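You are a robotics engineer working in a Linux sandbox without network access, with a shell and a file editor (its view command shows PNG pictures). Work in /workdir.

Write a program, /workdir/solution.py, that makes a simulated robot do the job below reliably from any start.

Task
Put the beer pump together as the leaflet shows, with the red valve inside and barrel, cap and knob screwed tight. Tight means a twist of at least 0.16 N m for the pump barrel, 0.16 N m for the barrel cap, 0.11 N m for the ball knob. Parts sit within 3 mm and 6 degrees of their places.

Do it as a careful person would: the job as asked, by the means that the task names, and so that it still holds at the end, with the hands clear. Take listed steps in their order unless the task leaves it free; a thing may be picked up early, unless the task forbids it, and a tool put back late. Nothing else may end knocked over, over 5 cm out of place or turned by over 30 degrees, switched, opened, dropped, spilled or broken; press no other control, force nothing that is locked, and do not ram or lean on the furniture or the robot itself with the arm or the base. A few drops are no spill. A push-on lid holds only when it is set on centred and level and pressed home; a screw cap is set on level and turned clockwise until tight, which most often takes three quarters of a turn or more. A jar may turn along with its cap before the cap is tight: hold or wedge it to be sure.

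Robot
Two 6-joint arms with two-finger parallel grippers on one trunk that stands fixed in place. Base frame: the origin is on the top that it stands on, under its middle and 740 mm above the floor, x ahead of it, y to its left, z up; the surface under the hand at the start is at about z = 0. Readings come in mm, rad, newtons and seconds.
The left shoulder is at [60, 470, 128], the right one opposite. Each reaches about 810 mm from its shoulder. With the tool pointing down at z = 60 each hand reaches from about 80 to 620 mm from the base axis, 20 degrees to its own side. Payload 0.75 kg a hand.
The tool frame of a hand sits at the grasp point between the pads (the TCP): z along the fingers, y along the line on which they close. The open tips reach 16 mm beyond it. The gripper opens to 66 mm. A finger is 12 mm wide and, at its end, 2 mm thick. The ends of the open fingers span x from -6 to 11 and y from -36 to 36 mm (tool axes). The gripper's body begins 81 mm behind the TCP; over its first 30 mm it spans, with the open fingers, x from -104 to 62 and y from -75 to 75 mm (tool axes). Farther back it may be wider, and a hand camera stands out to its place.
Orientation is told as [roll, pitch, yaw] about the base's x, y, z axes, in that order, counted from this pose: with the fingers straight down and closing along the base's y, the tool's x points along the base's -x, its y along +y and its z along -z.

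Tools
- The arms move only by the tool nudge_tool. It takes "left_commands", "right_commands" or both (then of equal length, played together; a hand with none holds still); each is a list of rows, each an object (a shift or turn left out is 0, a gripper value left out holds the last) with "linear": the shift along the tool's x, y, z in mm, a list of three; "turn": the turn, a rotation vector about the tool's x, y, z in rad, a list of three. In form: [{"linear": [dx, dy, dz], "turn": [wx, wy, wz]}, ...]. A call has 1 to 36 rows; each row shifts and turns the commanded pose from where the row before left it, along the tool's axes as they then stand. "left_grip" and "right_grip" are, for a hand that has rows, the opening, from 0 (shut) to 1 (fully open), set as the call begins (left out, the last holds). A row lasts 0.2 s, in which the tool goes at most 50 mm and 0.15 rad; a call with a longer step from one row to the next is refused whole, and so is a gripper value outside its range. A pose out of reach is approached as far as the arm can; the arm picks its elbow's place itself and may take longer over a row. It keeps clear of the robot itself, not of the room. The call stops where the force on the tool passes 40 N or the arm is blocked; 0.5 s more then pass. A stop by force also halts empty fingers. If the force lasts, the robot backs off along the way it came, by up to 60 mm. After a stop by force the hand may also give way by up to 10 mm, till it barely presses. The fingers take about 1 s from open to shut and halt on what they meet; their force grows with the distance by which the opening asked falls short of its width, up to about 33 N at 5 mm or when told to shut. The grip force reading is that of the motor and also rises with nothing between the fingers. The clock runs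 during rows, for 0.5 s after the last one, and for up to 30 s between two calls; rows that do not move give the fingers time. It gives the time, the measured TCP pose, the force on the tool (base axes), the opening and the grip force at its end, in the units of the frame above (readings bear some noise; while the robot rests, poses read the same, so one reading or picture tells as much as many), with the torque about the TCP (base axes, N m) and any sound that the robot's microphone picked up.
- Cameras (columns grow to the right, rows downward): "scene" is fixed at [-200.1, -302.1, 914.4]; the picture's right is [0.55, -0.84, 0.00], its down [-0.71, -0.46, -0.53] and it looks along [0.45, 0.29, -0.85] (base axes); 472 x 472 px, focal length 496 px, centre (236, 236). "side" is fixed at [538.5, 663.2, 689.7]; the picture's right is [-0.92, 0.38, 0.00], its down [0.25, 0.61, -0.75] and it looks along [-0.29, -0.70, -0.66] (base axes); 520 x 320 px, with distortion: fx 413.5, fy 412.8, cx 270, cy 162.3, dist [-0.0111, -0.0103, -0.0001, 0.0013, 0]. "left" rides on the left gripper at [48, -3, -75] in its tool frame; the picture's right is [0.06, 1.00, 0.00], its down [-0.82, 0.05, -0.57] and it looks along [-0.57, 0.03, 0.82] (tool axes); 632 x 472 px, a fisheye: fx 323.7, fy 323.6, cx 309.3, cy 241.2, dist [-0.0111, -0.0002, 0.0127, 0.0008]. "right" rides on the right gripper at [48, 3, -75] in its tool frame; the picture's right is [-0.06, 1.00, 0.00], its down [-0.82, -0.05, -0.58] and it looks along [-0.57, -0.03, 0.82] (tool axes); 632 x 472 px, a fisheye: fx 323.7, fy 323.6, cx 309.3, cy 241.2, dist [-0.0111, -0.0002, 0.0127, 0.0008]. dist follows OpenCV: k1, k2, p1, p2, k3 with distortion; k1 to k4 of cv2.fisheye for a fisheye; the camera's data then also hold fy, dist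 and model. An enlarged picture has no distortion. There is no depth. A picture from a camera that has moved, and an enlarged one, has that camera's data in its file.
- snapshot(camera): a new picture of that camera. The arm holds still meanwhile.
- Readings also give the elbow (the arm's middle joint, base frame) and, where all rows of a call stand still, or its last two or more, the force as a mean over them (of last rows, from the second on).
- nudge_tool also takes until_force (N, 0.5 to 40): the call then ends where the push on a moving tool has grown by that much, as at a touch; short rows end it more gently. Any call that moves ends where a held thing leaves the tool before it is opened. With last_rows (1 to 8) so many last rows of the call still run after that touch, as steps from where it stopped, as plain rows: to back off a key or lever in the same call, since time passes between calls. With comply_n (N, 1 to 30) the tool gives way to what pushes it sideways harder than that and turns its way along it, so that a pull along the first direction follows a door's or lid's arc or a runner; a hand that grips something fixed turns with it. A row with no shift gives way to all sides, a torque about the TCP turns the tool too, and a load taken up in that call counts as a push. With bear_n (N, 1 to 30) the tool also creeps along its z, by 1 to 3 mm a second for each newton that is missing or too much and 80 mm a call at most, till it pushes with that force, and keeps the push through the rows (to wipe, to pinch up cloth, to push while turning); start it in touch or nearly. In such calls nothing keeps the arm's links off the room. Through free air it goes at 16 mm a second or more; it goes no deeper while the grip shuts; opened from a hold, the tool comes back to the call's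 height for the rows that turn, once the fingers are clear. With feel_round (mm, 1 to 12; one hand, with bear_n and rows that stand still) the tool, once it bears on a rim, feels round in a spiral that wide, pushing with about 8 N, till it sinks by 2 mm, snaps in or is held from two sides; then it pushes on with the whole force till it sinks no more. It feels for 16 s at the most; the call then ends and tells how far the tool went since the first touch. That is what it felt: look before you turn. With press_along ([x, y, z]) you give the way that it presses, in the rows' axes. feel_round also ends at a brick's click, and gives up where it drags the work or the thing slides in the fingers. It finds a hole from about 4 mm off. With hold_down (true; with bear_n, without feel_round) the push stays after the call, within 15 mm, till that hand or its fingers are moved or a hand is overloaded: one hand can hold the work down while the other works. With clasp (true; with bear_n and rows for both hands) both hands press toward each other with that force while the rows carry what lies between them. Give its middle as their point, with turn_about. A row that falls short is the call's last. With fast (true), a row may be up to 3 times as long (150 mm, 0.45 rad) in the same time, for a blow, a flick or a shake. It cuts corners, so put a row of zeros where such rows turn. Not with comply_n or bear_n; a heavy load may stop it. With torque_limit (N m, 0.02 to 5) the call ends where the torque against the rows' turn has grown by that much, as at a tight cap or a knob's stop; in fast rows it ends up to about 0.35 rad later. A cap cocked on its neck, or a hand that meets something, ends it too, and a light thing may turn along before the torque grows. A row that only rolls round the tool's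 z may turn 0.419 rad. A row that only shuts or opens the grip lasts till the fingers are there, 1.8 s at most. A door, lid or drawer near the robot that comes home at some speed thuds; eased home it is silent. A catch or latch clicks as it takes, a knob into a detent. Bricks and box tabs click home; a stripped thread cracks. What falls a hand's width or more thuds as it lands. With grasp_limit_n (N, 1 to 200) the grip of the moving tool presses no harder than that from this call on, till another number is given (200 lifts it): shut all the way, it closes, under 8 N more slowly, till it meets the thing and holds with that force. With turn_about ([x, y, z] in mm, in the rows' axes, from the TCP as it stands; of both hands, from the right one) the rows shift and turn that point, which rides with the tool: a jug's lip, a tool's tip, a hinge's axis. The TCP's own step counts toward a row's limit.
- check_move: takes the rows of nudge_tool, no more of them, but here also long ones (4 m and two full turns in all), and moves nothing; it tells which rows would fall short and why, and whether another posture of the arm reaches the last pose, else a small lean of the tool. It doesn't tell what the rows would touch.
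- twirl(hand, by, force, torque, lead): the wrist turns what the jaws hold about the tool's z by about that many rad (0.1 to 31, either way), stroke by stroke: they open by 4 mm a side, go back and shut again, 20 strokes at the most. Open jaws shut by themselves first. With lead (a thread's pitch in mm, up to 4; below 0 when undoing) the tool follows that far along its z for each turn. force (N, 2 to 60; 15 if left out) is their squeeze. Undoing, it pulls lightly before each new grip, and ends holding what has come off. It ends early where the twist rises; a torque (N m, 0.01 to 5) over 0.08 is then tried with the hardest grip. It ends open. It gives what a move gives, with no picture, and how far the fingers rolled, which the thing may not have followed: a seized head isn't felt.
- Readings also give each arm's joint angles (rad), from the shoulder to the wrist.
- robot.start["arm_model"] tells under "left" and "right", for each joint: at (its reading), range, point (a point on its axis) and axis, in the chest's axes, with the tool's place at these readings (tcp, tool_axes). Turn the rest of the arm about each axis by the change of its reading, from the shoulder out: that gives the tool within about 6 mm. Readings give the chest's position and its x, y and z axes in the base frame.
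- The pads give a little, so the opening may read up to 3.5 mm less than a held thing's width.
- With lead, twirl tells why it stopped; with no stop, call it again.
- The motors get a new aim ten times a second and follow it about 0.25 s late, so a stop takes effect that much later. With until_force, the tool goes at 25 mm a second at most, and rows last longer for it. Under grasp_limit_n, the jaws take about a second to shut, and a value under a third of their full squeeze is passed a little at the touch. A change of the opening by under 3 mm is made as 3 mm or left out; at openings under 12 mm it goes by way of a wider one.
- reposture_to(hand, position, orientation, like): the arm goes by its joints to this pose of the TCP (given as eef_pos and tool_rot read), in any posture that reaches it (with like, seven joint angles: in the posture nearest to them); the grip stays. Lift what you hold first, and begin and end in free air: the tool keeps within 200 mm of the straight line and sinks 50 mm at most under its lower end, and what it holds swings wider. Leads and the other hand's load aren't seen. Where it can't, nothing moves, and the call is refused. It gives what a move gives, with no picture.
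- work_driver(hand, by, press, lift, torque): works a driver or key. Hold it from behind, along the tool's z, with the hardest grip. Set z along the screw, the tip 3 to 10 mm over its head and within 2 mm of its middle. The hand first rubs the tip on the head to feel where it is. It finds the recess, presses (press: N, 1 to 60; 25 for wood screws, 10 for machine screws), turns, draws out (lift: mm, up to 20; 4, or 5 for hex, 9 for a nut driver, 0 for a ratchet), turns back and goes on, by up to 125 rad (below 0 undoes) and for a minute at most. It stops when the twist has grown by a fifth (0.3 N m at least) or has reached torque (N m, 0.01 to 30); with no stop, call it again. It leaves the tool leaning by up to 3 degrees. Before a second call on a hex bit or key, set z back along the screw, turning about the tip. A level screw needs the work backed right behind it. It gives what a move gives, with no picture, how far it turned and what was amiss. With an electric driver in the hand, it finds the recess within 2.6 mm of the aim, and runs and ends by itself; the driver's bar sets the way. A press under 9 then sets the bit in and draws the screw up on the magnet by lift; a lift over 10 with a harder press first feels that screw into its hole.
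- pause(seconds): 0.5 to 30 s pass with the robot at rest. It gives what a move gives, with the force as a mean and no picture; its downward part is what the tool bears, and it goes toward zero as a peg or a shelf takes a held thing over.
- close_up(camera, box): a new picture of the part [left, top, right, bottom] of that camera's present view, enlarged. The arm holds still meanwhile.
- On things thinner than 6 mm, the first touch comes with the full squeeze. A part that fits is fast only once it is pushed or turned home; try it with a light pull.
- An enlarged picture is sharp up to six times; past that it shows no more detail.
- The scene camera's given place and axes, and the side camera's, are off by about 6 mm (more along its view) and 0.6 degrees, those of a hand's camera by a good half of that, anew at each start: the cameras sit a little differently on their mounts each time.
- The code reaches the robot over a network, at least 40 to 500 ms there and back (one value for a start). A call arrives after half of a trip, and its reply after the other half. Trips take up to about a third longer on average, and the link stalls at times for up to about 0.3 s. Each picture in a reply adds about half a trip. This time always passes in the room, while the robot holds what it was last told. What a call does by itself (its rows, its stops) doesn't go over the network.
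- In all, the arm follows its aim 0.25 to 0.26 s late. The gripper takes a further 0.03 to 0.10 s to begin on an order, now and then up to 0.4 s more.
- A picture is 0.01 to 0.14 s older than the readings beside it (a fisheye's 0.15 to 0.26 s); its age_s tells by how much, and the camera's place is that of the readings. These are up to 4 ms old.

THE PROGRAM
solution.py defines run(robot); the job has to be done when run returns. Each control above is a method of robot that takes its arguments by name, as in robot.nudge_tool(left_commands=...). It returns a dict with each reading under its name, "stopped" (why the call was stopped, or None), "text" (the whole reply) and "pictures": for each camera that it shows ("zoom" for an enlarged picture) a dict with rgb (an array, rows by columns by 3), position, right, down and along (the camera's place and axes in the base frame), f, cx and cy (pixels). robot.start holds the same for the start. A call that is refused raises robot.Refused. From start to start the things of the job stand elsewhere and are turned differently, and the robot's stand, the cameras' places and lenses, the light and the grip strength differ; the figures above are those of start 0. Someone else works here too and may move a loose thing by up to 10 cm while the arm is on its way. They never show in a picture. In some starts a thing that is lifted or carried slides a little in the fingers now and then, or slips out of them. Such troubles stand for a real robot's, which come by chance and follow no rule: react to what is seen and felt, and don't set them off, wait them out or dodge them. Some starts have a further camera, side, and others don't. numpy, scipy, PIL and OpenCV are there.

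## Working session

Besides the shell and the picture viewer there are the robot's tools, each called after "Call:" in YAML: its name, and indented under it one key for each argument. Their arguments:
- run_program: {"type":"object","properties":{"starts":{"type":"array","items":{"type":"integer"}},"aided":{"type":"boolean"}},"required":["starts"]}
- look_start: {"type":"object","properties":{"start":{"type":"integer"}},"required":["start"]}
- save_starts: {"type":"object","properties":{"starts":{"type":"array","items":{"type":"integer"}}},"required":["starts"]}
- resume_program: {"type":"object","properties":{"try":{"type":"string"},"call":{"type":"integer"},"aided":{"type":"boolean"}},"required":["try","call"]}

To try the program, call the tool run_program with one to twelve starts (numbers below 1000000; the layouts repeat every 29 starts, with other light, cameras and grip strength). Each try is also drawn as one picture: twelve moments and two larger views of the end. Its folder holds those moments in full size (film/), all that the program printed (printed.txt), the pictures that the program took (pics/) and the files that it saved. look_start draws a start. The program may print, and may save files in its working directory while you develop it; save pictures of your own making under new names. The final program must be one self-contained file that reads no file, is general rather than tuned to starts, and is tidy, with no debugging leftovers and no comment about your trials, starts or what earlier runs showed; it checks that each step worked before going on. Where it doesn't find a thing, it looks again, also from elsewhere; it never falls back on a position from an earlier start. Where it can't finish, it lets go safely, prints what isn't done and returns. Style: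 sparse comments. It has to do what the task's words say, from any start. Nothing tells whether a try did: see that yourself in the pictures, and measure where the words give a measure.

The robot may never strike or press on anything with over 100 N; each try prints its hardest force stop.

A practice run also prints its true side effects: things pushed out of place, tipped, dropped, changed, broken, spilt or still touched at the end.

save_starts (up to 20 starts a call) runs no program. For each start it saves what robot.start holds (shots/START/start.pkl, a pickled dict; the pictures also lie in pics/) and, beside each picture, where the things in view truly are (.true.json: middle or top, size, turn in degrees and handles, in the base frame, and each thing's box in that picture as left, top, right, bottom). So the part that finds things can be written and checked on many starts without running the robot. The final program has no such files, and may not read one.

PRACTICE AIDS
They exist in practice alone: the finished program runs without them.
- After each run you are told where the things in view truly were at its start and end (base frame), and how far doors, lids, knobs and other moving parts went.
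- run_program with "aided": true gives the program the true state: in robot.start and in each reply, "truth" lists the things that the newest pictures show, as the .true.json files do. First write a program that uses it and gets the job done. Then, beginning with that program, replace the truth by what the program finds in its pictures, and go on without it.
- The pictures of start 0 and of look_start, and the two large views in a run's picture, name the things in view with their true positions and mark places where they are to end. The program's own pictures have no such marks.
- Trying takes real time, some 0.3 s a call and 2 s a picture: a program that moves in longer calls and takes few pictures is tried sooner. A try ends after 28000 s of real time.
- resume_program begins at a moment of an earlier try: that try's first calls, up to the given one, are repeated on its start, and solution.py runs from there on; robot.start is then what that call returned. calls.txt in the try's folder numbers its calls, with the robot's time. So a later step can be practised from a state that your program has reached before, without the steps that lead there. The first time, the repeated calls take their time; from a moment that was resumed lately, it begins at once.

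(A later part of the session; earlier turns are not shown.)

```bash
cd /workdir; cat src/e_world.py src/f_senses.py
```

```text
# ---------------------------------------------------------------- the table and what is on it

# The leaflet is a tent of card: half its depth, half its width, and its height.
LEAFLET = vec(96.5, 210, 265)
TENT = LEAFLET * ((-1, -1, 0), (-1, 1, 0), (1, -1, 0), (1, 1, 0), (0, -1, 1), (0, 1, 1))


class World:
    def __init__(self, robot):
        self.robot, self.start = robot, robot.start
        self.resting = True
        self.rng = np.random.default_rng(1)
        self.arms = [Arm(self, hand) for hand in SIDE]
        self.calibration = Calibration(self.arms)
        self.parts = make_parts()
        self.body, self.block, self.valve, self.barrel, self.plunger, self.cap, self.knob = self.parts
        self.leaflet = None
        self.doubt = 45.0
        self.ceiling = 0.0
        self.reserved = np.zeros((0, 4))
        self.posts = [(vec(0, 0, 0), vec(0, 0, 45), 47), (vec(0, 0, 0), vec(-200, 0, 700), 32)]
        for hand in SIDE:
            under = shoulder(hand) * (1, 1, 0)
            self.posts += [(under, shoulder(hand), 62), (under - 101 * UP, under - 100 * UP, 150)]

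    def call(self, name, **arguments):
        try:
            reply = getattr(self.robot, name)(**arguments)
        except self.robot.Refused as refusal:
            raise Trouble("a call was refused: %s" % refusal)
        if "clock" in reply:
            for arm in self.arms:
                arm.update(reply)
            self.resting = name == "pause"
        return reply

    def rest(self):
        """Lets the arms come to a standstill, so that readings and pictures agree."""
        if not self.resting:
            self.call("pause", seconds=0.7)

    def other(self, arm):
        return self.arms[arm is self.arms[0]]

    def standing(self):
        held = [arm.held.part for arm in self.arms if arm.held]
        return [part for part in self.parts if part.pose and part not in held]

    def obstacles(self, skip=()):
        return np.concatenate([np.zeros((0, 4))] + [part.placed() for part in self.standing() if part not in skip])

    def robot_balls(self, arm):
        """What of the robot this arm's camera may see, beyond its own fingers."""
        other = self.other(arm)
        X, radii = other.balls(other.q, load=False)
        posts = [(*x, r) for a, b, r in self.posts for x in np.linspace(a, b, int(norm(b - a) / r) + 2)]
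        return np.r_[np.c_[X[0], radii + 3 + self.doubt / 2], posts]

    def leaflet_distance(self, X):
        if self.leaflet is None:
            return np.full(X.shape[:-1], 1e3)
        x, y, z = np.moveaxis(np.abs(self.leaflet.inv()(X)), -1, 0)
        beyond = np.stack([0.94 * (x - LEAFLET[0]) + 0.34 * z, y - LEAFLET[1], z - LEAFLET[2]], -1)
        return np.linalg.norm(np.maximum(beyond, 0), axis=-1) + np.minimum(beyond.max(-1), 0) - 8 - self.doubt

    def clearance(self, arm, X, radii, skip):
        """For each set of balls, its least distance from the room, the things and the other arm."""
        d = np.minimum.reduce([self.leaflet_distance(X), X[..., 2] - self.ceiling, 720 - np.abs(X[..., :2]).max(-1)])
        for a, b, r in self.posts:
            d[:, :-3] = np.minimum(d[:, :-3], segment_distance(X[:, :-3], a, b) - r)
        d[:, -3:] += self.ceiling
        B, other = np.r_[self.obstacles(skip), self.reserved], self.other(arm)
        if other not in skip:
            Y, r = other.balls(other.q)
            B = np.r_[B, np.c_[Y[0], r + 4 + self.doubt / 3]]
        B = B[np.all((B[:, :3] > X.min((0, 1)) - 130) & (B[:, :3] < X.max((0, 1)) + 130), 1)]
        if len(B):
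            d = np.minimum(d, (cdist(X.reshape(-1, 3), B[:, :3]) - B[:, 3]).min(1).reshape(d.shape))
        return (d - radii).min(1)

    def free_radius(self, spots, skip=()):
        """How much bare table there is round each spot."""
        X, B = spots * (1, 1, 0) + 15 * UP, self.obstacles(skip)
        gaps = [self.leaflet_distance(X) - 20] + [segment_distance(X, a, b) - r - 30 for a, b, r in self.posts]
        return np.min(gaps + list((cdist(X[:, :2], B[:, :2]) - B[:, 3]).T), 0)

    def park(self, arm):
        if norm((arm.pose.p - shoulder(arm.hand))[:2]) > 230 or arm.pose.p[2] < 260:
            arm.go(Pose([150, 350 * SIDE[arm.hand], 300], tool_axes(-0.9 * SIDE[arm.hand], 0.3)), grip=OPENING)

    def lookouts(self, arm, targets, near, far, leans=(-0.45, 0.9), count=600, want=30.0):
        """Random clear postures from which the arm's camera has one of the targets in sight, beside the fingers."""
        rng, poses, mount, targets = self.rng, [], arm.mount, np.atleast_2d(targets)
        for target in targets[rng.integers(len(targets), size=count)]:
            R = tool_axes(rng.uniform(-np.pi, np.pi), rng.uniform(*leans)) @ about(0, rng.normal(0, 0.2))
            sight = R @ mount.R @ unit(vec(rng.uniform(-0.25, 0.25), rng.uniform(-0.42, -0.22), 1))
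            poses.append(Pose(target - sight * rng.uniform(near, far) - R @ mount.p, R))
        Q = arm.postures(poses)
        Q = Q[leeway(Q) > 0.12]
        return Q[arm.room(Q) > want] if len(Q) else Q


def spots(step, margin=0):
    """A grid over the part of the table that the arms work on."""
    x, y = np.meshgrid(np.arange(50 - margin / 2, 580 + margin, step), np.arange(-420 - margin, 421 + margin, step))
    return np.c_[x.ravel(), y.ravel(), np.zeros(x.size)]


def within(X, margin):
    return (X[..., 0] > 50 - margin / 2) & (X[..., 0] < 580 + margin) & (np.abs(X[..., 1]) < 420 + margin)


def tour(Q, start, count):
    """Some of these postures, as unlike as can be, in an order that is quick to visit."""
    picks = [np.argmin(np.abs(Q - start).max(1))]
    W = Q * (3, 2, 2, 1.5, 1.5, 0.6)
    while len(picks) < min(count, len(Q)):
        picks.append(np.argmax(cdist(W, W[picks]).min(1)))
    way = [picks.pop(0)]
    while picks:
        way.append(picks.pop(np.argmin(np.abs(Q[picks] - Q[way[-1]]).max(1))))
    return Q[way]


# ---------------------------------------------------------------- finding things

def colours(view):
    """Per pixel: the log of each colour against the table's, and the place on the table that lies behind it."""
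    X = view.on_level(np.moveaxis(np.indices((view.h, view.w))[::-1], 0, -1), 10.0)
    log = np.log(view.smooth + 3)
    wood = view.sees(X) & within(X, 60) & (view.smooth[..., 0] > 1.25 * view.smooth[..., 2])
    log -= np.median(log[wood if wood.sum() > 3000 else ...].reshape(-1, 3), 0)
    return np.moveaxis(log, 2, 0), X


def patches(view, part):
    """The middles of the patches of colour that could be the part's mark."""
    mark, ((r, g, b), X) = part.mark, colours(view)
    table = view.sees(X) & within(X, 80 if part.last_seen is None else 200)
    area = np.square(X - view.at.p).sum(2) / view.f ** 2
    mask = {RED: r - g > 0.55, GREEN: g - r > 0.4, WHITE: (b - r > 0.25) & (g > -0.3),
            BLACK: ((g < -0.55) & (b - r > 0.1)) | (g < -1.3),
            SHADE: (g - cv2.GaussianBlur(g, (0, 0), 12) < -0.3) & (b - r < 0.15)}[mark.stuff]
    mask = cv2.morphologyEx(np.uint8(mask & table), cv2.MORPH_OPEN, np.ones((3, 3)))
    size = int(mark.gap / np.sqrt(np.median(area[table]) if table.any() else 1)) | 1
    count, labels, _, middles = cv2.connectedComponentsWithStats(cv2.dilate(mask, np.ones((size, size))))
    areas = np.bincount(labels.ravel(), (area * mask).ravel(), count)
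    return [middles[k] for k in np.argsort(-areas) if k and mark.least < areas[k] < mark.most][:6]


def identify(view, part, px, doubt):
    """The best fit among all the ways that the part can lie with its mark at this pixel."""
    tries = []
    for rest in part.rests:
        for yaw in ALL_ROUND if 1 < rest[0] < 2 or not part.seat else [0.0]:
            pose = part.resting(rest, np.zeros(2), yaw)
            mark = pose(part.mark.place)
            pose = pose.moved(view.on_level(px, mark[2]) - mark)
            tries.append((Sight(view, part.shape, pose).best_shift(part.mark.reach)[1], pose, rest))
    fits = []
    for rest in part.rests:
        for _, pose, _ in sorted((t for t in tries if t[2] is rest), key=lambda t: -t[0])[:3]:
            fits.append(fit(view, part.shape, pose, on_table(15, doubt), part.mark.reach, 4.0))
    return max(fits, key=lambda F: F.score * (1.05 if F.pose.z[2] > 0.9 else 1))


def on_table(slide, doubt=0.0):
    """How loosely a thing's pose is known if it stands on the table."""
    return vec(slide, slide, 0.6, 0.01, 0.01, 0.2) + doubt * vec(0.5, 0.5, 0.3, 0.002, 0.002, 0)


def find_leaflet(views):
    """The pose at which the leaflet covers the most of paper and the least of wood."""
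    eyes, rays, votes = [], [], []
    for view in views:
        px = np.moveaxis(np.mgrid[0:view.h:7, 0:view.w:7][::-1], 0, -1)
        r, g, b = colours(view)[0][:, ::7, ::7]
        X = view.on_level(px, 0.0)
        vote = np.where(b - r > 0.2, (g > -0.6) & (X[..., 0] < 730) & (np.abs(X[..., 1]) < 540), -1.0 * (b - r < 0.1))
        use = view.shows(px) & (vote != 0) & (X[..., 0] > 300)
        eyes.append(np.tile(view.at.p, (use.sum(), 1)))
        rays.append(view.ray(px[use]))
        votes.append(vote[use])
    eyes, rays, votes = map(np.concatenate, (eyes, rays, votes))
    faces = np.unique(ConvexHull(TENT).equations.round(6), axis=0)

    def score(place):
        R = about(2, place[2])
        return votes @ np.isfinite(entry(faces, (eyes - place * (1, 1, 0)) @ R, rays @ R))

    best = max((vec(x, y, 0) for x in range(440, 720, 55) for y in range(-300, 301, 75)), key=score)
    for step in vec(24, 32, 0.1) * 0.8 ** np.arange(14)[:, None]:
        best = max((best + step * (np.array(d) - 1) for d in np.ndindex(3, 3, 3)), key=score)
    return Pose(best * (1, 1, 0), about(2, best[2])) if score(best) > 40 else None


class Senses(World):
    def __init__(self, robot):
        super().__init__(robot)
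        self.overviews = [arm.view_of(self.start["pictures"][arm.hand]) for arm in self.arms]
        self.leaflet = find_leaflet(self.overviews)

    def review_leaflet(self):
        for view in self.overviews:
            view.at = view.arm.pose_at(view.q) @ view.arm.mount
        self.leaflet = find_leaflet(self.overviews) or self.leaflet

    def look_at_leaflet(self):
        """Each arm looks at the leaflet's end on its side."""
        self.ceiling = 190
        for arm in self.arms if self.leaflet else ():
            Q = self.lookouts(arm, self.leaflet(LEAFLET * (-1, 0.8 * SIDE[arm.hand], 0)), 330, 450, (-0.1, 0.6), want=50)
            if len(Q):
                self.park(self.other(arm))
                arm.go(tour(Q, arm.q, 1)[0])
                self.overviews.append(arm.snapshot())
                self.review_leaflet()
                self.scan(self.overviews[-1], self.parts)
        self.ceiling = 0

    def unexplained(self, view, skip=()):
        """The view without what is known to be in it."""
        tent = [self.leaflet(1.02 * TENT)] if self.leaflet else []
        return view.behind(self.obstacles(skip + (self.block,)) + (0, 0, 0, 2), tent)

    def spot(self, view, part):
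        """Looks for the part, and checks the likeliest places in a close-up. Gives that and its fit, or None."""
        view = self.unexplained(view, (part,))
        alike = [self.cap, self.knob] if part in (self.cap, self.knob) else [part]
        fits = [identify(view, part, px, self.doubt) for px in patches(view, part)]
        for F in sorted((F for F in fits if F.share > 0.45 and F.shown > 0.6), key=lambda F: -F.share)[:2]:
            near = self.unexplained(view.arm.close_up(part.placed(F.pose), 14), (part,))
            px = near.project(F.pose(part.mark.place))
            F, seen = max(((identify(near, p, px, self.doubt), p) for p in alike), key=lambda f: f[0].share)
            print("spot", part.name, seen is part, "%.2f %.2f" % (F.share, F.shown), F.pose.p, F.pose.z)  #dbg
            if seen is part and F.share > 0.55 and F.shown > 0.7:
                part.pose = part.laid(F.pose)
                return near, F
        return None

    def scan(self, view, wanted):
        for part in wanted:
            if not part.pose:
                self.spot(view, part)

    def survey(self, wanted):
        """Looks over the table, from one place after another, till these things are found."""
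        cells = spots(30, 150) + 10 * UP
        cells = cells[self.free_radius(cells, self.parts) > -35]
        looked = np.zeros(len(cells))
        for k in range(22):
            missing = [part for part in wanted if not part.pose]
            if not missing or (k > 9 and missing == [self.block]):
                break
            self.ceiling = 190 if any(part.length > 100 and not part.pose for part in self.parts) else 70
            lost = [part.last_seen for part in missing if part.last_seen is not None]
            worth = 0.3 ** looked * (within(cells, 1) + sum(0.2 + 8 * np.exp(-np.square((cells - x) / 110)[:, :2].sum(1))
                                                            for x in lost))
            targets, options = cells[self.rng.choice(len(cells), 200, p=worth / worth.sum())], []
            for arm, lens in zip(self.arms, self.lenses):
                for q in self.lookouts(arm, targets, 220, 400, (-0.35, 0.45), 500):
                    lens.at = arm.pose_at(q) @ arm.mount
                    options.append((worth @ well_seen(lens, cells) * (1 - 0.06 * np.abs(q - arm.q).max()), arm, q))
            for _, arm, q in sorted(options, key=lambda o: -o[0])[:4]:
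                if arm.route(q):
                    self.park(self.other(arm))
                    arm.go(q, grip=OPENING)
                    view = arm.snapshot()
                    self.scan(view, missing)
                    looked += well_seen(view, cells)
                    break
        self.ceiling = 0
        for part in wanted:
            if not part.pose and part is not self.block:
                raise Trouble("the %s can't be found" % part.name)

    @cached_property
    def lenses(self):
        return [View(self.start["pictures"][arm.hand], arm.mount).behind((), arm.fingers(OPENING)) for arm in self.arms]

    def sight_body(self, arm):
        """Adds the arm's present sight of the pump body to the calibration."""
        body, known = self.body, self.calibration.count(arm)
        spare = 12 if known >= 5 else 30
        if known:
            view = self.unexplained(arm.close_up(body.placed(), spare), (body,))
            F = fit(view, body.shape, body.pose, on_table(10, 45), spare, 4.0)
        if not known or F.share < 0.5:
            before, found = body.pose, self.spot(arm.snapshot(), body)
            if not found:
                return
            view, F = found
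            if norm(body.pose.p - before.p) > (spare if known else 120):
                self.calibration.new_stand(body.pose)
        if F.shown > 0.6:
            self.calibration.add(view, F)
        if known < 4:
            self.calibration.solve()
        body.pose = self.calibration.body

    def calibrate(self, count, ceiling):
        """Looks at the pump body from many sides, to learn where the hands and their cameras truly are."""
        self.calibration.new_stand(self.body.pose)
        for arm in self.arms:
            self.park(self.other(arm))
            self.ceiling, goal = ceiling, self.calibration.count(arm) + count
            for _ in range(3):
                Q = self.lookouts(arm, self.body.pose.at(50), ceiling + 100, ceiling + 230, count=2000)
                for q in tour(Q, arm.q, goal - self.calibration.count(arm)) if len(Q) else ():
                    if arm.route(q):
                        arm.go(q, grip=OPENING)
                        self.sight_body(arm)
                if self.calibration.count(arm) >= goal - 1:
                    break
            else:
                self.ceiling = 0
                raise Trouble("the %s camera doesn't make out the pump body" % arm.hand)
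            misses = self.calibration.solve()
            print("cal", arm.hand, misses.round(0), self.calibration.body.p)  #dbg
            self.body.pose = self.calibration.body
        self.ceiling = self.doubt = 0

    def inspect(self, arm, part):
        """Measures a thing on the table from close by."""
        view = self.unexplained(arm.close_up(part.placed(), 12), (part,))
        F = fit(view, part.shape, part.pose, on_table(5), 9)
        print("inspect", part.name, "%.2f %.2f" % (F.share, F.shown), offset(F.pose, part.pose)[:3])  #dbg
        if F.share < 0.45:
            part.lose()
            self.scan(arm.snapshot(), [part])
            self.survey([part])
            return False
        before, part.pose = part.pose, part.laid(F.pose)
        return norm(part.middle() - part.middle(before)) < 7 and angle(part.pose.z, before.z) < 0.15

    def inspect_held(self, arm, view=None):
        """Measures how the load sits in the fingers now."""
        grip, part = arm.held, arm.held.part
        view = copy.copy(view or arm.close_up(part.placed(arm.pose @ grip.pose), 12))
        view.at, down = arm.mount, -arm.pose.R[2] * (1, 0, 1)
        tilt = 0.003 if part is self.knob else 0.08
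        fits = [fit(view, part.shape, grip.pose.moved(d * down), [3, 0.5, 3, 0.01, tilt, 0.02], 3) for d in (0, 4, 8, 13, -5)]
        F = max(fits, key=lambda F: F.share)
        print("held", part.name, ["%.2f" % F.share for F in fits], F.pose.p - grip.pose.p, F.pose.z - grip.pose.z)  #dbg
        if F.share > 0.45:
            grip.pose = F.pose


def well_seen(view, cells):
    """The cells that lie near enough, steeply enough below the camera, and with room round them in the picture."""
    to = cells - view.at.p
    whole = view.sees(cells[:, None] + vec((22, 0, 0), (-22, 0, 0), (0, 22, 0), (0, -22, 0))).all(1)
    return whole & (np.linalg.norm(to, axis=1) < 470) & (unit(to)[:, 2] < -0.65)
```

```bash
cd /workdir; cat src/g_handling.py
```

```text
# ---------------------------------------------------------------- picking up and setting down

class Grip:
    """A part's pose in the tool frame. With no slant the fingers come down along its axis."""

    def __init__(self, part, hold, slant=0.0, frame=Pose()):
        self.part, self.slant = part, slant
        self.height, self.width, depth = hold
        R = about(1, slant) @ DOWNWARD
        self.pose = Pose(vec(0, 0, depth) - self.height * R[:, 2], R) @ frame.inv()
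        self.opening = min(self.width + 22, OPENING)
        balls = part.placed(self.pose)
        between = np.abs(balls[:, 0]) < balls[:, 3] + 14
        self.back = float(np.clip(np.max(balls[between, 3] - balls[between, 2], initial=0) + 28, 45, 85))
        palm = hand_balls(self.width)[10:]
        self.possible = (cdist(balls[:, :3], palm[:, :3]) - balls[:, 3:] - palm[:, 3]).min() > 4

    def backed(self, tool, share=1.0):
        return tool.moved(-share * self.back * tool.z)


# One way to apply a grip: how good it is, the tool's pose, and the part's.
Take = namedtuple("Take", "score arm grip tool face")


def best_of(takes):
    return max(filter(None, takes), key=lambda take: take.score, default=None)


def centred(pose, height):
    """A held part's pose once the closing pads have centred it and squared it up."""
    R = swing(pose.z, pose.z * (1, 0, 1)) @ pose.R
    return Pose(pose.at(height) * (1, 0, 1) - height * R[:, 2], R)


def matched(tool, held, goal):
    """The tool pose nearest to `tool` that gives what it holds the goal's place and axis."""
    R = swing(tool.R @ held.z, goal.z) @ tool.R
    return Pose(goal.p - R @ held.p, R)


class Handling(Senses):
    def faces(self, part, pose):
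        """The poses that are all the same to a grip on the part."""
        if part is self.body:
            return spun(pose, (0, np.pi))
        return spun(pose, [a + b for a in (0, np.pi) for b in (0, 0.15, -0.15)] if lying(pose) else ALL_ROUND)

    def take(self, arm, grip, faces, skip=(), lift=25.0):
        """The best way to apply this grip to any of the faces; None if all are blocked."""
        held, leave = grip.pose.inv(), 3.5 * (arm.held is grip)
        tools = [face @ held for face in faces]
        keep = [i for i, tool in enumerate(tools) if tool.z[2] < 0.05 + 0.03 * leave and tool(TIPS)[:, 2].min() > 1.2 - leave]
        if not keep or not grip.possible:
            return None
        stages = (lambda t: t, lambda t: grip.backed(t, 0.5), grip.backed, lambda t: t.moved(lift * UP))
        Q = np.stack([arm.postures([stage(tools[i]) for i in keep]) for stage in stages], 1)
        free = leeway(Q).min(1)
        ok = (free > 0.06 - 0.01 * leave) & (np.nan_to_num(np.abs(Q - Q[:, :1]).max((1, 2))) < 0.8)
        if not ok.any():
            return None
        keep, Q, free = np.array(keep)[ok], Q[ok], free[ok]
        skip = (grip.part, self.other(arm)) + skip
        room = arm.room(Q.reshape(-1, 6), skip, width=grip.opening, load=False, slim=5.5).reshape(-1, 4)
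        score = (np.minimum(room[:, 0], 14) + np.minimum(room[:, 1:].min(1), 25)) / 39 + 2 * np.minimum(free, 0.3)
        score -= [abs(tools[i].R[2, 1]) + 0.3 * (1 + tools[i].z[2]) for i in keep] + 0.02 * np.abs(Q[:, 0] - arm.q).max(1)
        ok = room.min(1) > 5 - leave
        k = np.argmax(np.where(ok, score, -9))
        return Take(score[k], arm, grip, tools[keep[k]], faces[keep[k]]) if ok[k] else None

    def close_on(self, arm, grip, tool):
        """Goes in from the backed pose and shuts the fingers. Tells whether they met what they should."""
        arm.line(grip.backed(tool, 0.6))
        arm.line(tool.moved(UP - 3 * tool.z), 12)
        arm.settle(tool, 0.8)
        arm.grip(0)
        print("close", arm.hand, grip.part.name, "width %.1f" % arm.width, tool.inv()(arm.pose.p))  #dbg
        if -6.5 < arm.width - grip.width < 2.5:
            return True
        self.let_go(arm, grip)
        return False

    def let_go(self, arm, grip):
        arm.held = arm.steadies = None
        arm.grip(grip.opening)
        for share in (1, 0.6, 0.3):
            if arm.straight(arm.pose, grip.backed(arm.pose, share)):
                arm.line(grip.backed(arm.pose, share), 14)
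                break

    def grasp(self, arm, grip, face):
        if self.close_on(arm, grip, face @ grip.pose.inv()):
            grip.pose = centred(arm.pose.inv() @ (grip.part.pose if grip.part is self.body else face), grip.height)
            arm.held = grip
        return bool(arm.held)

    def pick(self, take):
        """Tells whether the part is now held; if not, it has at least been looked at anew."""
        _, arm, grip, tool, face = take
        part = grip.part
        self.park(self.other(arm))
        arm.go(grip.backed(tool), grip=grip.opening)
        if not self.inspect(arm, part):
            return False
        if part is self.body:
            face = max(self.faces(part, part.pose), key=lambda f: f.R[:, 0] @ face.R[:, 0])
        else:
            face = Pose(part.pose.p, swing(face.z, part.pose.z) @ face.R)
        if not self.grasp(arm, grip, face):
            part.lose()
            return False
        arm.line(arm.pose.moved(25 * UP), 10)
        arm.check_hold()
        return True

    def place(self, arm, faces):
        grip, part = arm.held, arm.held.part
        take = self.take(arm, grip, faces)
        if not take:
            raise Trouble("there is no room to set the %s down" % part.name)
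        arm.go(take.tool.moved(25 * UP))
        self.inspect_held(arm)
        tool = matched(take.tool, grip.pose, take.face)
        arm.line(tool.moved(4 * UP), 10)
        arm.settle(tool.moved(3 * UP), 1.5)
        arm.line(tool.moved(-0.8 * UP), 3, learn=False)
        self.rest()
        arm.check_hold()
        print("place", part.name, (arm.pose @ grip.pose).p - take.face.p)  #dbg
        part.pose = part.laid(arm.pose @ grip.pose)
        self.let_go(arm, grip)

    def bare_spots(self, part, rest):
        """Where the part would fit in that rest, and how good each place is."""
        X = spots(30)
        spare = self.free_radius(X, (part,)) - 30 - (part.length / 2 if 1 < rest[0] < 2 else part.radius)
        worth = np.minimum(spare, 30) / 60 - np.linalg.norm(X - part.middle(), axis=1) / 1000
        return X[spare > 0], worth[spare > 0]

    def all_ways(self, part, rest, spot):
        spins = (0, np.pi) if 1 < rest[0] < 2 else (0,)
        return [face for yaw in ALL_ROUND for face in spun(part.resting(rest, spot, yaw), spins)]

    def plan_shift(self, part, rest, merit):
        """How to take the part and where to set it down in that rest, so that merit(pose) is good."""
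        now, faces, takes = part.rest_of(part.pose)[0], self.faces(part, part.pose), []
        for slant in np.arange(-23, 24) * 0.12:
            if max(abs(abs(slant) - now), abs(abs(slant) - rest[0])) < 1.35:
                for hold in part.holds:
                    grip = Grip(part, hold, slant)
                    takes += filter(None, (self.take(arm, grip, faces) for arm in self.arms))
        takes = [(take.score - 0.004 * abs(take.grip.height - 0.55 * part.length), take) for take in takes]
        takes = sorted(takes, key=lambda t: -t[0])[:30]
        places = [(worth + merit(part.resting(rest, spot, 0)), spot) for spot, worth in zip(*self.bare_spots(part, rest)) if takes]
        plans, tried = [], 0
        for worth, spot in sorted(places, key=lambda p: -p[0])[:60]:
            if worth < -3 or tried >= 5:
                break
            faces = self.all_ways(part, rest, spot)
            for score, take in takes:
                put = self.take(take.arm, take.grip, faces)
                plans += [(worth + score + put.score, take, faces)] if put else []
            tried += bool(plans)
        return max(plans, key=lambda plan: plan[0])[1:] if plans else None

    def put_down(self, arm):
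        """Sets the load down, any way up that it can rest."""
        part = arm.held.part
        part.pose = arm.pose @ arm.held.pose
        for rest in part.rests:
            X, worth = self.bare_spots(part, rest)
            for spot in X[np.argsort(-worth)[:40]]:
                faces = self.all_ways(part, rest, spot)
                if self.take(arm, arm.held, faces):
                    return self.place(arm, faces)
        raise Trouble("there is no room to set the %s down" % part.name)
```

```bash
cd /workdir; cat src/h_pump.py; cat dev.py ov.py ovs.py; nproc; free -g; df -h /workdir
```

```text
# ---------------------------------------------------------------- putting the pump together

# How far the wrist rolls either way, and the places tried when a part doesn't go in (mm).
STROKE = 2.8
NEARBY = [vec(0, 0, 0)] * 2 + [1.6 * heading(a) for a in (0, 2.1, 4.2)]


class Job(Handling):
    def __init__(self, robot):
        super().__init__(robot)
        self.top, self.helper = self.arms
        self.todo = self.parts[2:]
        self.stand, self.is_on = None, False

    def seat_of(self, part):
        return self.body.pose.moved(part.seat.height * UP)

    def get_ready(self):
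        for view in self.overviews[:2]:
            self.scan(view, [self.body])
        self.survey([self.body])
        if self.doubt:
            self.calibrate(5, 190)
            self.review_leaflet()
            self.look_at_leaflet()
        self.survey(self.parts[:2] + self.todo)

    # ---- where to work

    def sweep(self, part, pose):
        """Balls that cover the upper hand while it screws the part onto a pump body at that pose."""
        grip, seat = Grip(part, part.holds[0]), pose.moved((part.seat.height + 3) * UP)
        Q = self.top.postures([face @ grip.pose.inv() for face in spun(seat, ALL_ROUND[::2])])
        X, radii = self.top.balls(Q[np.isfinite(Q).all(1)], width=grip.opening, load=False)
        return np.c_[X.reshape(-1, 3), np.tile(radii, len(X))]

    def steadying(self, part, pose, skip=()):
        """How the helper holds the pump against the twist on this part: by the rod, the barrel or a wing."""
        body, take = self.body, None
        self.reserved = self.sweep(part, pose)
        if part is not self.barrel:
            hold, slants = ((234, 8, 4), (1.3, 1.4, 1.5)) if part is self.knob else ((135, 38, 2), (1.0, 1.15, 1.3, 1.45))
            take = best_of(self.take(self.helper, Grip(body, hold, s * slant), spun(pose, ALL_ROUND), skip, 0)
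                           for slant in slants for s in (1, -1))
        if not take and part is not self.knob:
            wings = [Grip(body, (0, 16, 0), -s * slant, Pose([0, s * 54, 35], about(2, np.pi / 2)))
                     for slant in (0.8, 0.9, 1.0, 1.1, 1.2) for s in (1, -1)]
            take = best_of(self.take(self.helper, grip, [pose], skip, 0) for grip in wings)
        self.reserved = self.reserved[:0]
        return take

    def suits(self, pose):
        """How well both hands can work on a pump that stands there; None if they can't."""
        turn = bearing(pose.p - shoulder(self.top.hand))
        Q = self.top.postures([Pose(pose.p + z * UP, tool_axes(turn)) for z in (100, 190, 290, 350)])
        if leeway(Q).min() < 0.08:
            return None
        Q = np.concatenate([Q + (0, 0, 0, 0, 0, a) for a in np.linspace(-STROKE, STROKE, 9)])
        if self.top.room(Q[np.arange(len(Q)) % 4 > 0], (self.body, self.helper), load=False).min() < 15:
            return None
        holds = [self.steadying(part, pose, tuple(self.todo[:k + 1])) for k, part in enumerate(self.todo) if part.seat.pitch]
        return np.mean([hold.score for hold in holds]) if all(holds) else None

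    def plan_stand(self):
        """Which hand works from above, and where the pump body is to stand for that."""
        body, X, plans = self.body, spots(20), []
        free, others = self.free_radius(X, (body,)), self.obstacles((body,))
        for self.top, self.helper in (self.arms, self.arms[::-1]):
            take = self.take_body()
            worth = np.minimum(free - 85, 25) / 40 - np.linalg.norm(X - (230, 140 * SIDE[self.top.hand], 0), axis=1) / 150
            worth += 0.6 * any(self.direct(part) for part in self.todo if part is self.plunger)
            poses = [Pose(X[k], about(2, yaw) @ body.pose.R) for k in np.argsort(-worth)[:40] if take and free[k] > 62
                     for yaw in (0, 0.4, -0.4)]
            found = []
            for pose in poses:
                balls = body.placed(pose)
                clear = np.all(cdist(balls[:, :3], others[:, :3]) - balls[:, 3:] - others[:, 3] > 15)
                score = clear and self.take(self.top, take.grip, [pose @ body.pose.inv() @ take.face]) and self.suits(pose)
                if score:
                    found.append((score + worth[np.argmin(cdist([pose.p], X))] + 0.3 * take.score, take, pose))
                if len(found) > 5:
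                    break
            plans += found
        return max(plans, key=lambda plan: plan[0])[1:] if plans else None

    def take_body(self):
        for slant in (0, 0.2, 0.4, 0.8, 1.1):
            grips = [Grip(self.body, self.body.holds[0], s * slant) for s in (1, -1)]
            take = best_of(self.take(self.top, grip, self.faces(self.body, self.body.pose)) for grip in grips)
            if take:
                return take
        return None

    def stand_body(self):
        for _ in range(5):
            self.survey([self.body] + self.todo)
            plan = self.plan_stand()
            if not plan:
                self.move_aside(vec(230, 140 * np.sign(self.body.pose.p[1] + 0.1), 0))
                continue
            take, pose = plan
            self.top, self.helper = take.arm, self.other(take.arm)
            print("stand", self.top.hand, pose.p, bearing(pose.R[:, 0]), take.grip.slant)  #dbg
            if self.pick(take):
                self.place(self.top, [pose])
                self.calibrate(4, 60)
                self.stand = self.body.pose
                return
        raise Trouble("the pump body can't be stood where both hands reach it")

    def move_aside(self, place, keep=None):
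        """Moves the loose part that lies nearest to a place away from it."""
        for part in sorted((p for p in self.todo if p is not keep), key=lambda p: norm((p.middle() - place)[:2])):
            plan = self.plan_shift(part, part.rest_of(part.pose), lambda pose: min(norm((pose.p - place)[:2]) - 200, 0) / 20)
            if plan:
                return self.shift(*plan)
        raise Trouble("nothing can be moved out of the way")

    # ---- getting a part into the upper hand

    def direct(self, part, pose=None):
        """The take from which the part can go straight onto the pump."""
        return self.take(self.top, Grip(part, part.holds[0]), self.faces(part, pose or part.pose))

    def shift(self, take, faces):
        print("shift", take.grip.part.name, take.arm.hand, "slant %.2f" % take.grip.slant, take.grip.height, faces[0].p, faces[0].z[2])  #dbg
        if self.pick(take):
            self.place(take.arm, faces)

    def plan_fetch(self, part):
        """A shift that stands the part up for the upper hand, or else lays it where that is easier."""
        def ready(pose):
            take = self.direct(part, pose)
            return take.score if take else -9

        return (self.plan_shift(part, part.rests[0], ready)
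                or self.plan_shift(part, part.rests[1], lambda pose: -norm((pose.p - (300, 0, 0))[:2]) / 150))

    def fetch(self, part):
        for _ in range(8):
            self.survey([self.body] + self.todo)
            take = self.direct(part)
            plan = not take and self.plan_fetch(part)
            if plan:
                self.shift(*plan)
            elif not take:
                self.move_aside(part.middle(), part)
            elif self.pick(take):
                return
        raise Trouble("the %s can't be picked up" % part.name)

    # ---- setting it on

    def over(self, part):
        """The tool pose that seats the held part, with the wrist wound back if it is to be screwed."""
        arm, seat = self.top, part.seat
        tools = [face @ arm.held.pose.inv() for face in spun(self.seat_of(part), ALL_ROUND)]
        Q = np.stack([arm.postures([tool.moved(h * UP) for tool in tools]) for h in (0, seat.entry / 2, seat.entry + 18)], 1)
        free = leeway(Q).min(1)
        ok = np.nonzero(free > 0.055)[0]
        if not len(ok):
            raise Trouble("the %s arm can't reach over the pump" % arm.hand)
        room = arm.room(Q[ok].reshape(-1, 6), (self.body,), load=False).reshape(len(ok), -1).min(1)
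        roll = np.abs(Q[ok, 0, 5] - (STROKE * SIDE[arm.hand] if seat.pitch else arm.q[5]))
        return tools[ok[np.argmax(np.minimum(room, 25) / 25 + np.minimum(free[ok], 0.2) - 0.1 * roll)]]

    def line_up(self, part):
        """Measures the held part and the top of the pump in one picture. Tells whether the pump is there."""
        arm, body = self.top, self.body
        load, floor = part.placed(arm.pose @ arm.held.pose), max(part.seat.height + part.seat.hidden - 60, 0)
        view = arm.close_up(np.r_[load, body.placed()[body.balls[:, 2] > floor - 10]], 6)
        self.inspect_held(arm, view)
        view = view.behind(part.placed(arm.pose @ arm.held.pose))
        F = fit(view, body.shape.above(floor), body.pose, (4, 4, 0.8, 0.002, 0.002, 0.05), 6)
        print("line up", "%.2f %.2f" % (F.share, F.shown), offset(F.pose, body.pose)[:3])  #dbg
        if F.share > 0.45:
            body.pose = body.laid(F.pose)
        return F.share > 0.45 or F.shown < 0.1

    def rise(self, part):
        """How far the held part is above its seat."""
        self.rest()
        return (self.top.pose @ self.top.held.pose).p[2] - part.seat.height

    def lower(self, part, tool):
        """Lowers the part in stages. Tells whether it went all the way, without being held up."""
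        arm, seat = self.top, part.seat
        stages = [seat.entry - 7] * (seat.entry > seat.start + 10) + [seat.start + 9] * (seat.entry > 50)
        for height in stages + [seat.start - (4 if seat.pitch else 2)]:
            touch = {"until_force": 14.0} if height == seat.start + 9 else {}
            arm.line(tool.moved(height * UP), 4, learn=False, **touch)
            rise = self.rise(part)
            print("  lower", height, "%.1f" % rise, tool.inv()(arm.pose.p)[:2])  #dbg
            if rise > max(height + 4.5, seat.start + (3.5 if seat.pitch else 6)):
                return False
        return True

    def set_on(self, part):
        arm, seat = self.top, part.seat
        self.park(self.helper)
        arm.go(self.over(part).moved((seat.entry + 18) * UP))
        for miss in NEARBY:
            if not self.line_up(part):
                raise Trouble("the pump isn't where it stood")
            if part is self.knob and not self.helper.steadies:
                self.steady(part)
            tool = matched(arm.pose, arm.held.pose, self.seat_of(part).moved(miss))
            arm.line(tool.moved((seat.entry + 6) * UP), 8)
            arm.settle(tool.moved((seat.entry + 5) * UP), 0.5, arm.held.pose.p)
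            arm.check_hold()
            self.is_on = self.lower(part, tool)
            if self.is_on:
                return
            self.lift_off(part)
        raise Trouble("the %s doesn't go on" % part.name)

    # ---- screwing it tight

    def steady(self, part):
        take = self.steadying(part, self.body.pose)
        if take:
            self.helper.go(take.grip.backed(take.tool), grip=take.grip.opening)
            if self.close_on(self.helper, take.grip, take.tool):
                self.helper.steadies = take.grip

    def regrip(self, part):
        arm, grip = self.top, self.top.held
        arm.press(0)
        height = self.rise(part) + part.seat.height
        arm.grip(grip.opening)
        arm.roll(-STROKE - arm.rolled, 0.4)
        grip.pose = Grip(part, part.holds[0]).pose
        arm.settle(matched(arm.pose, grip.pose, self.body.pose.moved(height * UP)), 0.6)
        grip.pose = Pose(arm.pose.inv()(self.body.pose.at(height)) * (0, 0, 1), grip.pose.R)
        arm.grip(0)
        arm.check_hold()

    def screw(self, part):
        """Turns the part stroke by stroke till the twist says that it is tight."""
        arm, seat = self.top, part.seat
        if not self.helper.steadies:
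            self.steady(part)
        due, turned = 2 * np.pi * seat.start / seat.pitch, 0.0
        while turned < 1.3 * due + 14:
            if arm.rolled > STROKE - 0.5:
                self.regrip(part)
            arm.press(seat.push * (1.3 if turned > due + 6 else 1))
            before = arm.rolled
            stopped = arm.roll(STROKE - before, 0.16 if turned < 0.6 * due else 0.08, torque_limit=seat.twist)
            turned += arm.rolled - before
            print("  stroke %.1f rise %.1f twist %.2f" % (turned, self.rise(part), arm.twist), stopped, (arm.pose.p - self.body.pose.p)[:2])  #dbg
            if (stopped or turned > due + 6) and self.tighten(part):
                if self.rise(part) > 2.5 and turned < 0.6 * due:
                    arm.roll(-min(arm.rolled + STROKE, 1.5), 0.1)
                    continue
                return arm.press(0)
        raise Trouble("the %s doesn't get tight" % part.name)

    def tighten(self, part):
        """Twists on in small steps. Tells whether the part resists as a tight one does."""
        arm, seat, twists = self.top, part.seat, []
        if arm.rolled > STROKE - 0.2:
            self.regrip(part)
        arm.press(seat.push)
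        while len(twists) < 10 and max(twists, default=0) < 1.9 * seat.twist:
            arm.roll(0.025, 0.025)
            twists.append(arm.twist)
        print("  tighten", np.round(twists, 2))  #dbg
        return twists[-1] > 1.9 * seat.twist or np.mean(sorted(twists)[-3:]) > 1.3 * seat.twist

    # ---- checking

    def release(self):
        for arm in self.top, self.helper:
            if arm.held or arm.steadies:
                self.let_go(arm, arm.held or arm.steadies)

    def measure(self, part):
        """From the side: how far above its seat the part sits on the pump. None if it isn't there."""
        seat = self.seat_of(part)
        balls = part.placed(seat)
        balls = balls[balls[:, 2] > part.seat.height + part.seat.hidden]
        part.pose, shape = seat, part.shape.above(part.seat.hidden - 0.5)
        self.park(self.top)
        Q = self.lookouts(self.helper, balls[:, :3].mean(0), 140, 220, (0.2, 1.2), 1500)
        for q in [q for q in tour(Q, self.helper.q, 5) if self.helper.route(q)][:3] if len(Q) else ():
            self.helper.go(q)
            view = self.helper.close_up(balls, 12)
            F = max((fit(view, shape, seat.moved(h * UP), (1.5, 1.5, 4, 0.02, 0.02, 0.01), 3) for h in (0, 5, 10)), key=lambda F: F.share)
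            print("measure", part.name, "%.2f %.2f" % (F.share, F.shown), F.pose.p - seat.p, F.pose.z[:2])  #dbg
            if F.share > 0.5 and F.shown > 0.4:
                part.pose = seat.moved((F.pose.p - seat.p) * UP)
                return F.pose.p[2] - seat.p[2]
        part.lose()
        return None

    def take_again(self, part):
        """Grips a part that is on the pump already; takes it off if it hasn't gone on as far as it should."""
        arm = self.top
        self.park(self.helper)
        take = self.take(arm, Grip(part, part.holds[0]), self.faces(part, part.pose), (self.body,))
        if take:
            arm.go(take.grip.backed(take.tool), grip=take.grip.opening)
        if not take or not self.grasp(arm, take.grip, take.face):
            raise Trouble("the %s can't be gripped on the pump" % part.name)
        if self.rise(part) > part.seat.start + 2.8:
            self.lift_off(part)

    def lift_off(self, part):
        self.is_on = False
        self.top.line(self.top.pose.moved(max(part.seat.entry + 18 - self.rise(part), 0) * UP), 8, learn=False)
        self.top.check_hold()

    def mount(self, part):
        if not self.is_on:
            self.fetch(part)
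        elif part.seat.pitch or part.pose.p[2] > part.seat.height + 2.8:
            self.take_again(part)
        if not self.is_on:
            self.set_on(part)
        if part.seat.pitch:
            self.screw(part)
        part.pose = self.seat_of(part)
        self.release()
        rise = self.measure(part)
        if rise is None or rise > 2.8:
            raise Trouble("the %s doesn't sit in its place" % part.name)
        self.body.take_on(part)
        self.todo.remove(part)
        part.pose, self.is_on = None, False
        print("The %s is in place." % part.name)

    # ---- the whole job

    def stand_clear(self):
        """Lets go of everything without dropping it, and draws both hands back."""
        self.ceiling, self.reserved = 0, self.reserved[:0]
        if self.is_on and self.top.held:
            self.top.press(0)
            self.top.held.part.pose = self.top.pose @ self.top.held.pose
            self.release()
        for arm in self.arms:
            if arm.steadies:
                self.let_go(arm, arm.steadies)
        for arm in self.arms:
            if arm.held:
                self.put_down(arm)
        for arm in sorted(self.arms, key=lambda arm: -arm.pose.p[2]):
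            self.park(arm)

    def take_stock(self):
        """After trouble: finds the pump again, and whether the part in hand has stayed on it."""
        self.stand_clear()
        if not self.stand:
            return
        part, suspect = self.todo[0], self.is_on
        if self.is_on:
            part.lose()
        self.survey([self.body])
        self.calibrate(2, 60)
        if suspect or (not part.pose and norm((part.last_seen - self.body.pose.p)[:2]) < 60):
            self.is_on = self.measure(part) is not None

    def work(self):
        self.get_ready()
        moved = not self.stand or np.abs(offset(self.body.pose, self.stand) / (20, 20, 20, 1, 1, 0.3)).max() > 1
        if not self.is_on and moved and not (self.stand and self.suits(self.body.pose)):
            self.stand_body()
        while self.todo:
            self.mount(self.todo[0])


def attempt(step):
    try:
        step()
        return True
    except Exception as trouble:
        isinstance(trouble, Trouble) or __import__("traceback").print_exc()  #dbg
        print("Trouble: %s." % trouble)
        return False


def run(robot):
    job, troubles = Job(robot), []
    while job.todo and troubles.count(len(job.todo)) < 4:
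        if not ((not troubles or attempt(job.take_stock)) and attempt(job.work)):
            troubles.append(len(job.todo))
    attempt(job.stand_clear)
    for part in job.todo:
        print("Not done: the %s isn't fitted." % part.name)
import pickle,glob,os,sys,json,time
np_=__import__('numpy'); np_.set_printoptions(precision=2,suppress=True,linewidth=200)
for f in sorted(glob.glob('/workdir/src/*.py')): exec(compile(open(f).read(),f,'exec'))
def draw(view,shape,pose,im=None,gamma=1,r=18):
    if im is None: im=(255*(view.rgb[...,::-1]/255.)**gamma).astype(np.uint8).copy()
    s=Sight(view,shape,pose)
    for p,k,ok in zip(s.px,s.known,s.seen):
        if ok: cv2.circle(im,tuple(int(x) for x in np.round(p*16)),r,(0,255,255) if k else (255,80,0),-1,cv2.LINE_AA,4)
    return im
def sheet(ims,cols,out='/workdir/v/a.png',scale=1):
    h=max(i.shape[0] for i in ims); w=max(i.shape[1] for i in ims)
    S=np.zeros((-(-len(ims)//cols)*h,cols*w,3),np.uint8)
    for k,i in enumerate(ims): S[(k//cols)*h:(k//cols)*h+i.shape[0],(k%cols)*w:(k%cols)*w+i.shape[1]]=i
    if scale!=1: S=cv2.resize(S,None,fx=scale,fy=scale,interpolation=cv2.INTER_AREA)
    cv2.imwrite(out,S)
def label(im,t,y=22):
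    cv2.putText(im,str(t),(5,y),0,0.6,(0,0,0),4);cv2.putText(im,str(t),(5,y),0,0.6,(255,255,255),1); return im
class Still:
    Refused=ValueError
    def __init__(s,n): s.start=pickle.load(open(f'/workdir/shots/{n}/start.pkl','rb'))
def truth(n):
    T={}
    for f in glob.glob(f'/workdir/shots/{n}/pics/*.true.json'):
        for t in json.load(open(f))['things']: T[t['name']]=t
    return T
def true_pose(p,T):
    t=T.get({"pump body":"beer pump body"}.get(p.name,p.name))
    if not t: return None
    c=vec(*t['centre']); yaw=np.radians(t['yaw']); tilt=np.radians(t['tilt'])
    if p.name=='pump body':
        R=about(2,yaw+np.pi/2); return Pose(c*(1,1,0)+R@vec(17,0,0),R)
    R=about(2,yaw)@about(1,tilt); return Pose(c-R[:,2]*p.length/2,R)
def true_leaflet(T):
    t=T['leaflet']; return Pose(vec(*t['centre'])*(1,1,0),about(2,np.radians(t['yaw']+90)))
exec(open('/workdir/dev.py').read())
d=sorted(glob.glob('/workdir/runs/'+sys.argv[1]+'*'))[0]
idx=eval('np.r_['+sys.argv[2]+']'); sc=float(sys.argv[3]) if len(sys.argv)>3 else .5
ims=[cv2.imread(f'{d}/ov{i:03d}.jpg') for i in idx if os.path.exists(f'{d}/ov{i:03d}.jpg')]
sheet(ims,min(len(ims),int(1900/(632*sc))),scale=sc)
exec(open('/workdir/dev.py').read())
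# usage: ovs.py run "start:pic,start:pic" [scale]
ims=[]
for it in sys.argv[2].split(','):
    s,p=it.split(':'); im=cv2.imread(f'/workdir/runs/{sys.argv[1]}_start{s}/ov{int(p):03d}.jpg'); 
    if im is not None: ims.append(label(im,'s'+s,48))
sc=float(sys.argv[3]) if len(sys.argv)>3 else .7
sheet(ims,min(len(ims),int(1900/(632*sc))),scale=sc)
2
               total        used        free      shared  buff/cache   available
Mem:               3           0           3           0           0           3
Swap:              0           0           0
Filesystem      Size  Used Avail Use% Mounted on
/dev/vda        252G  4.7G   77G   6% /
```

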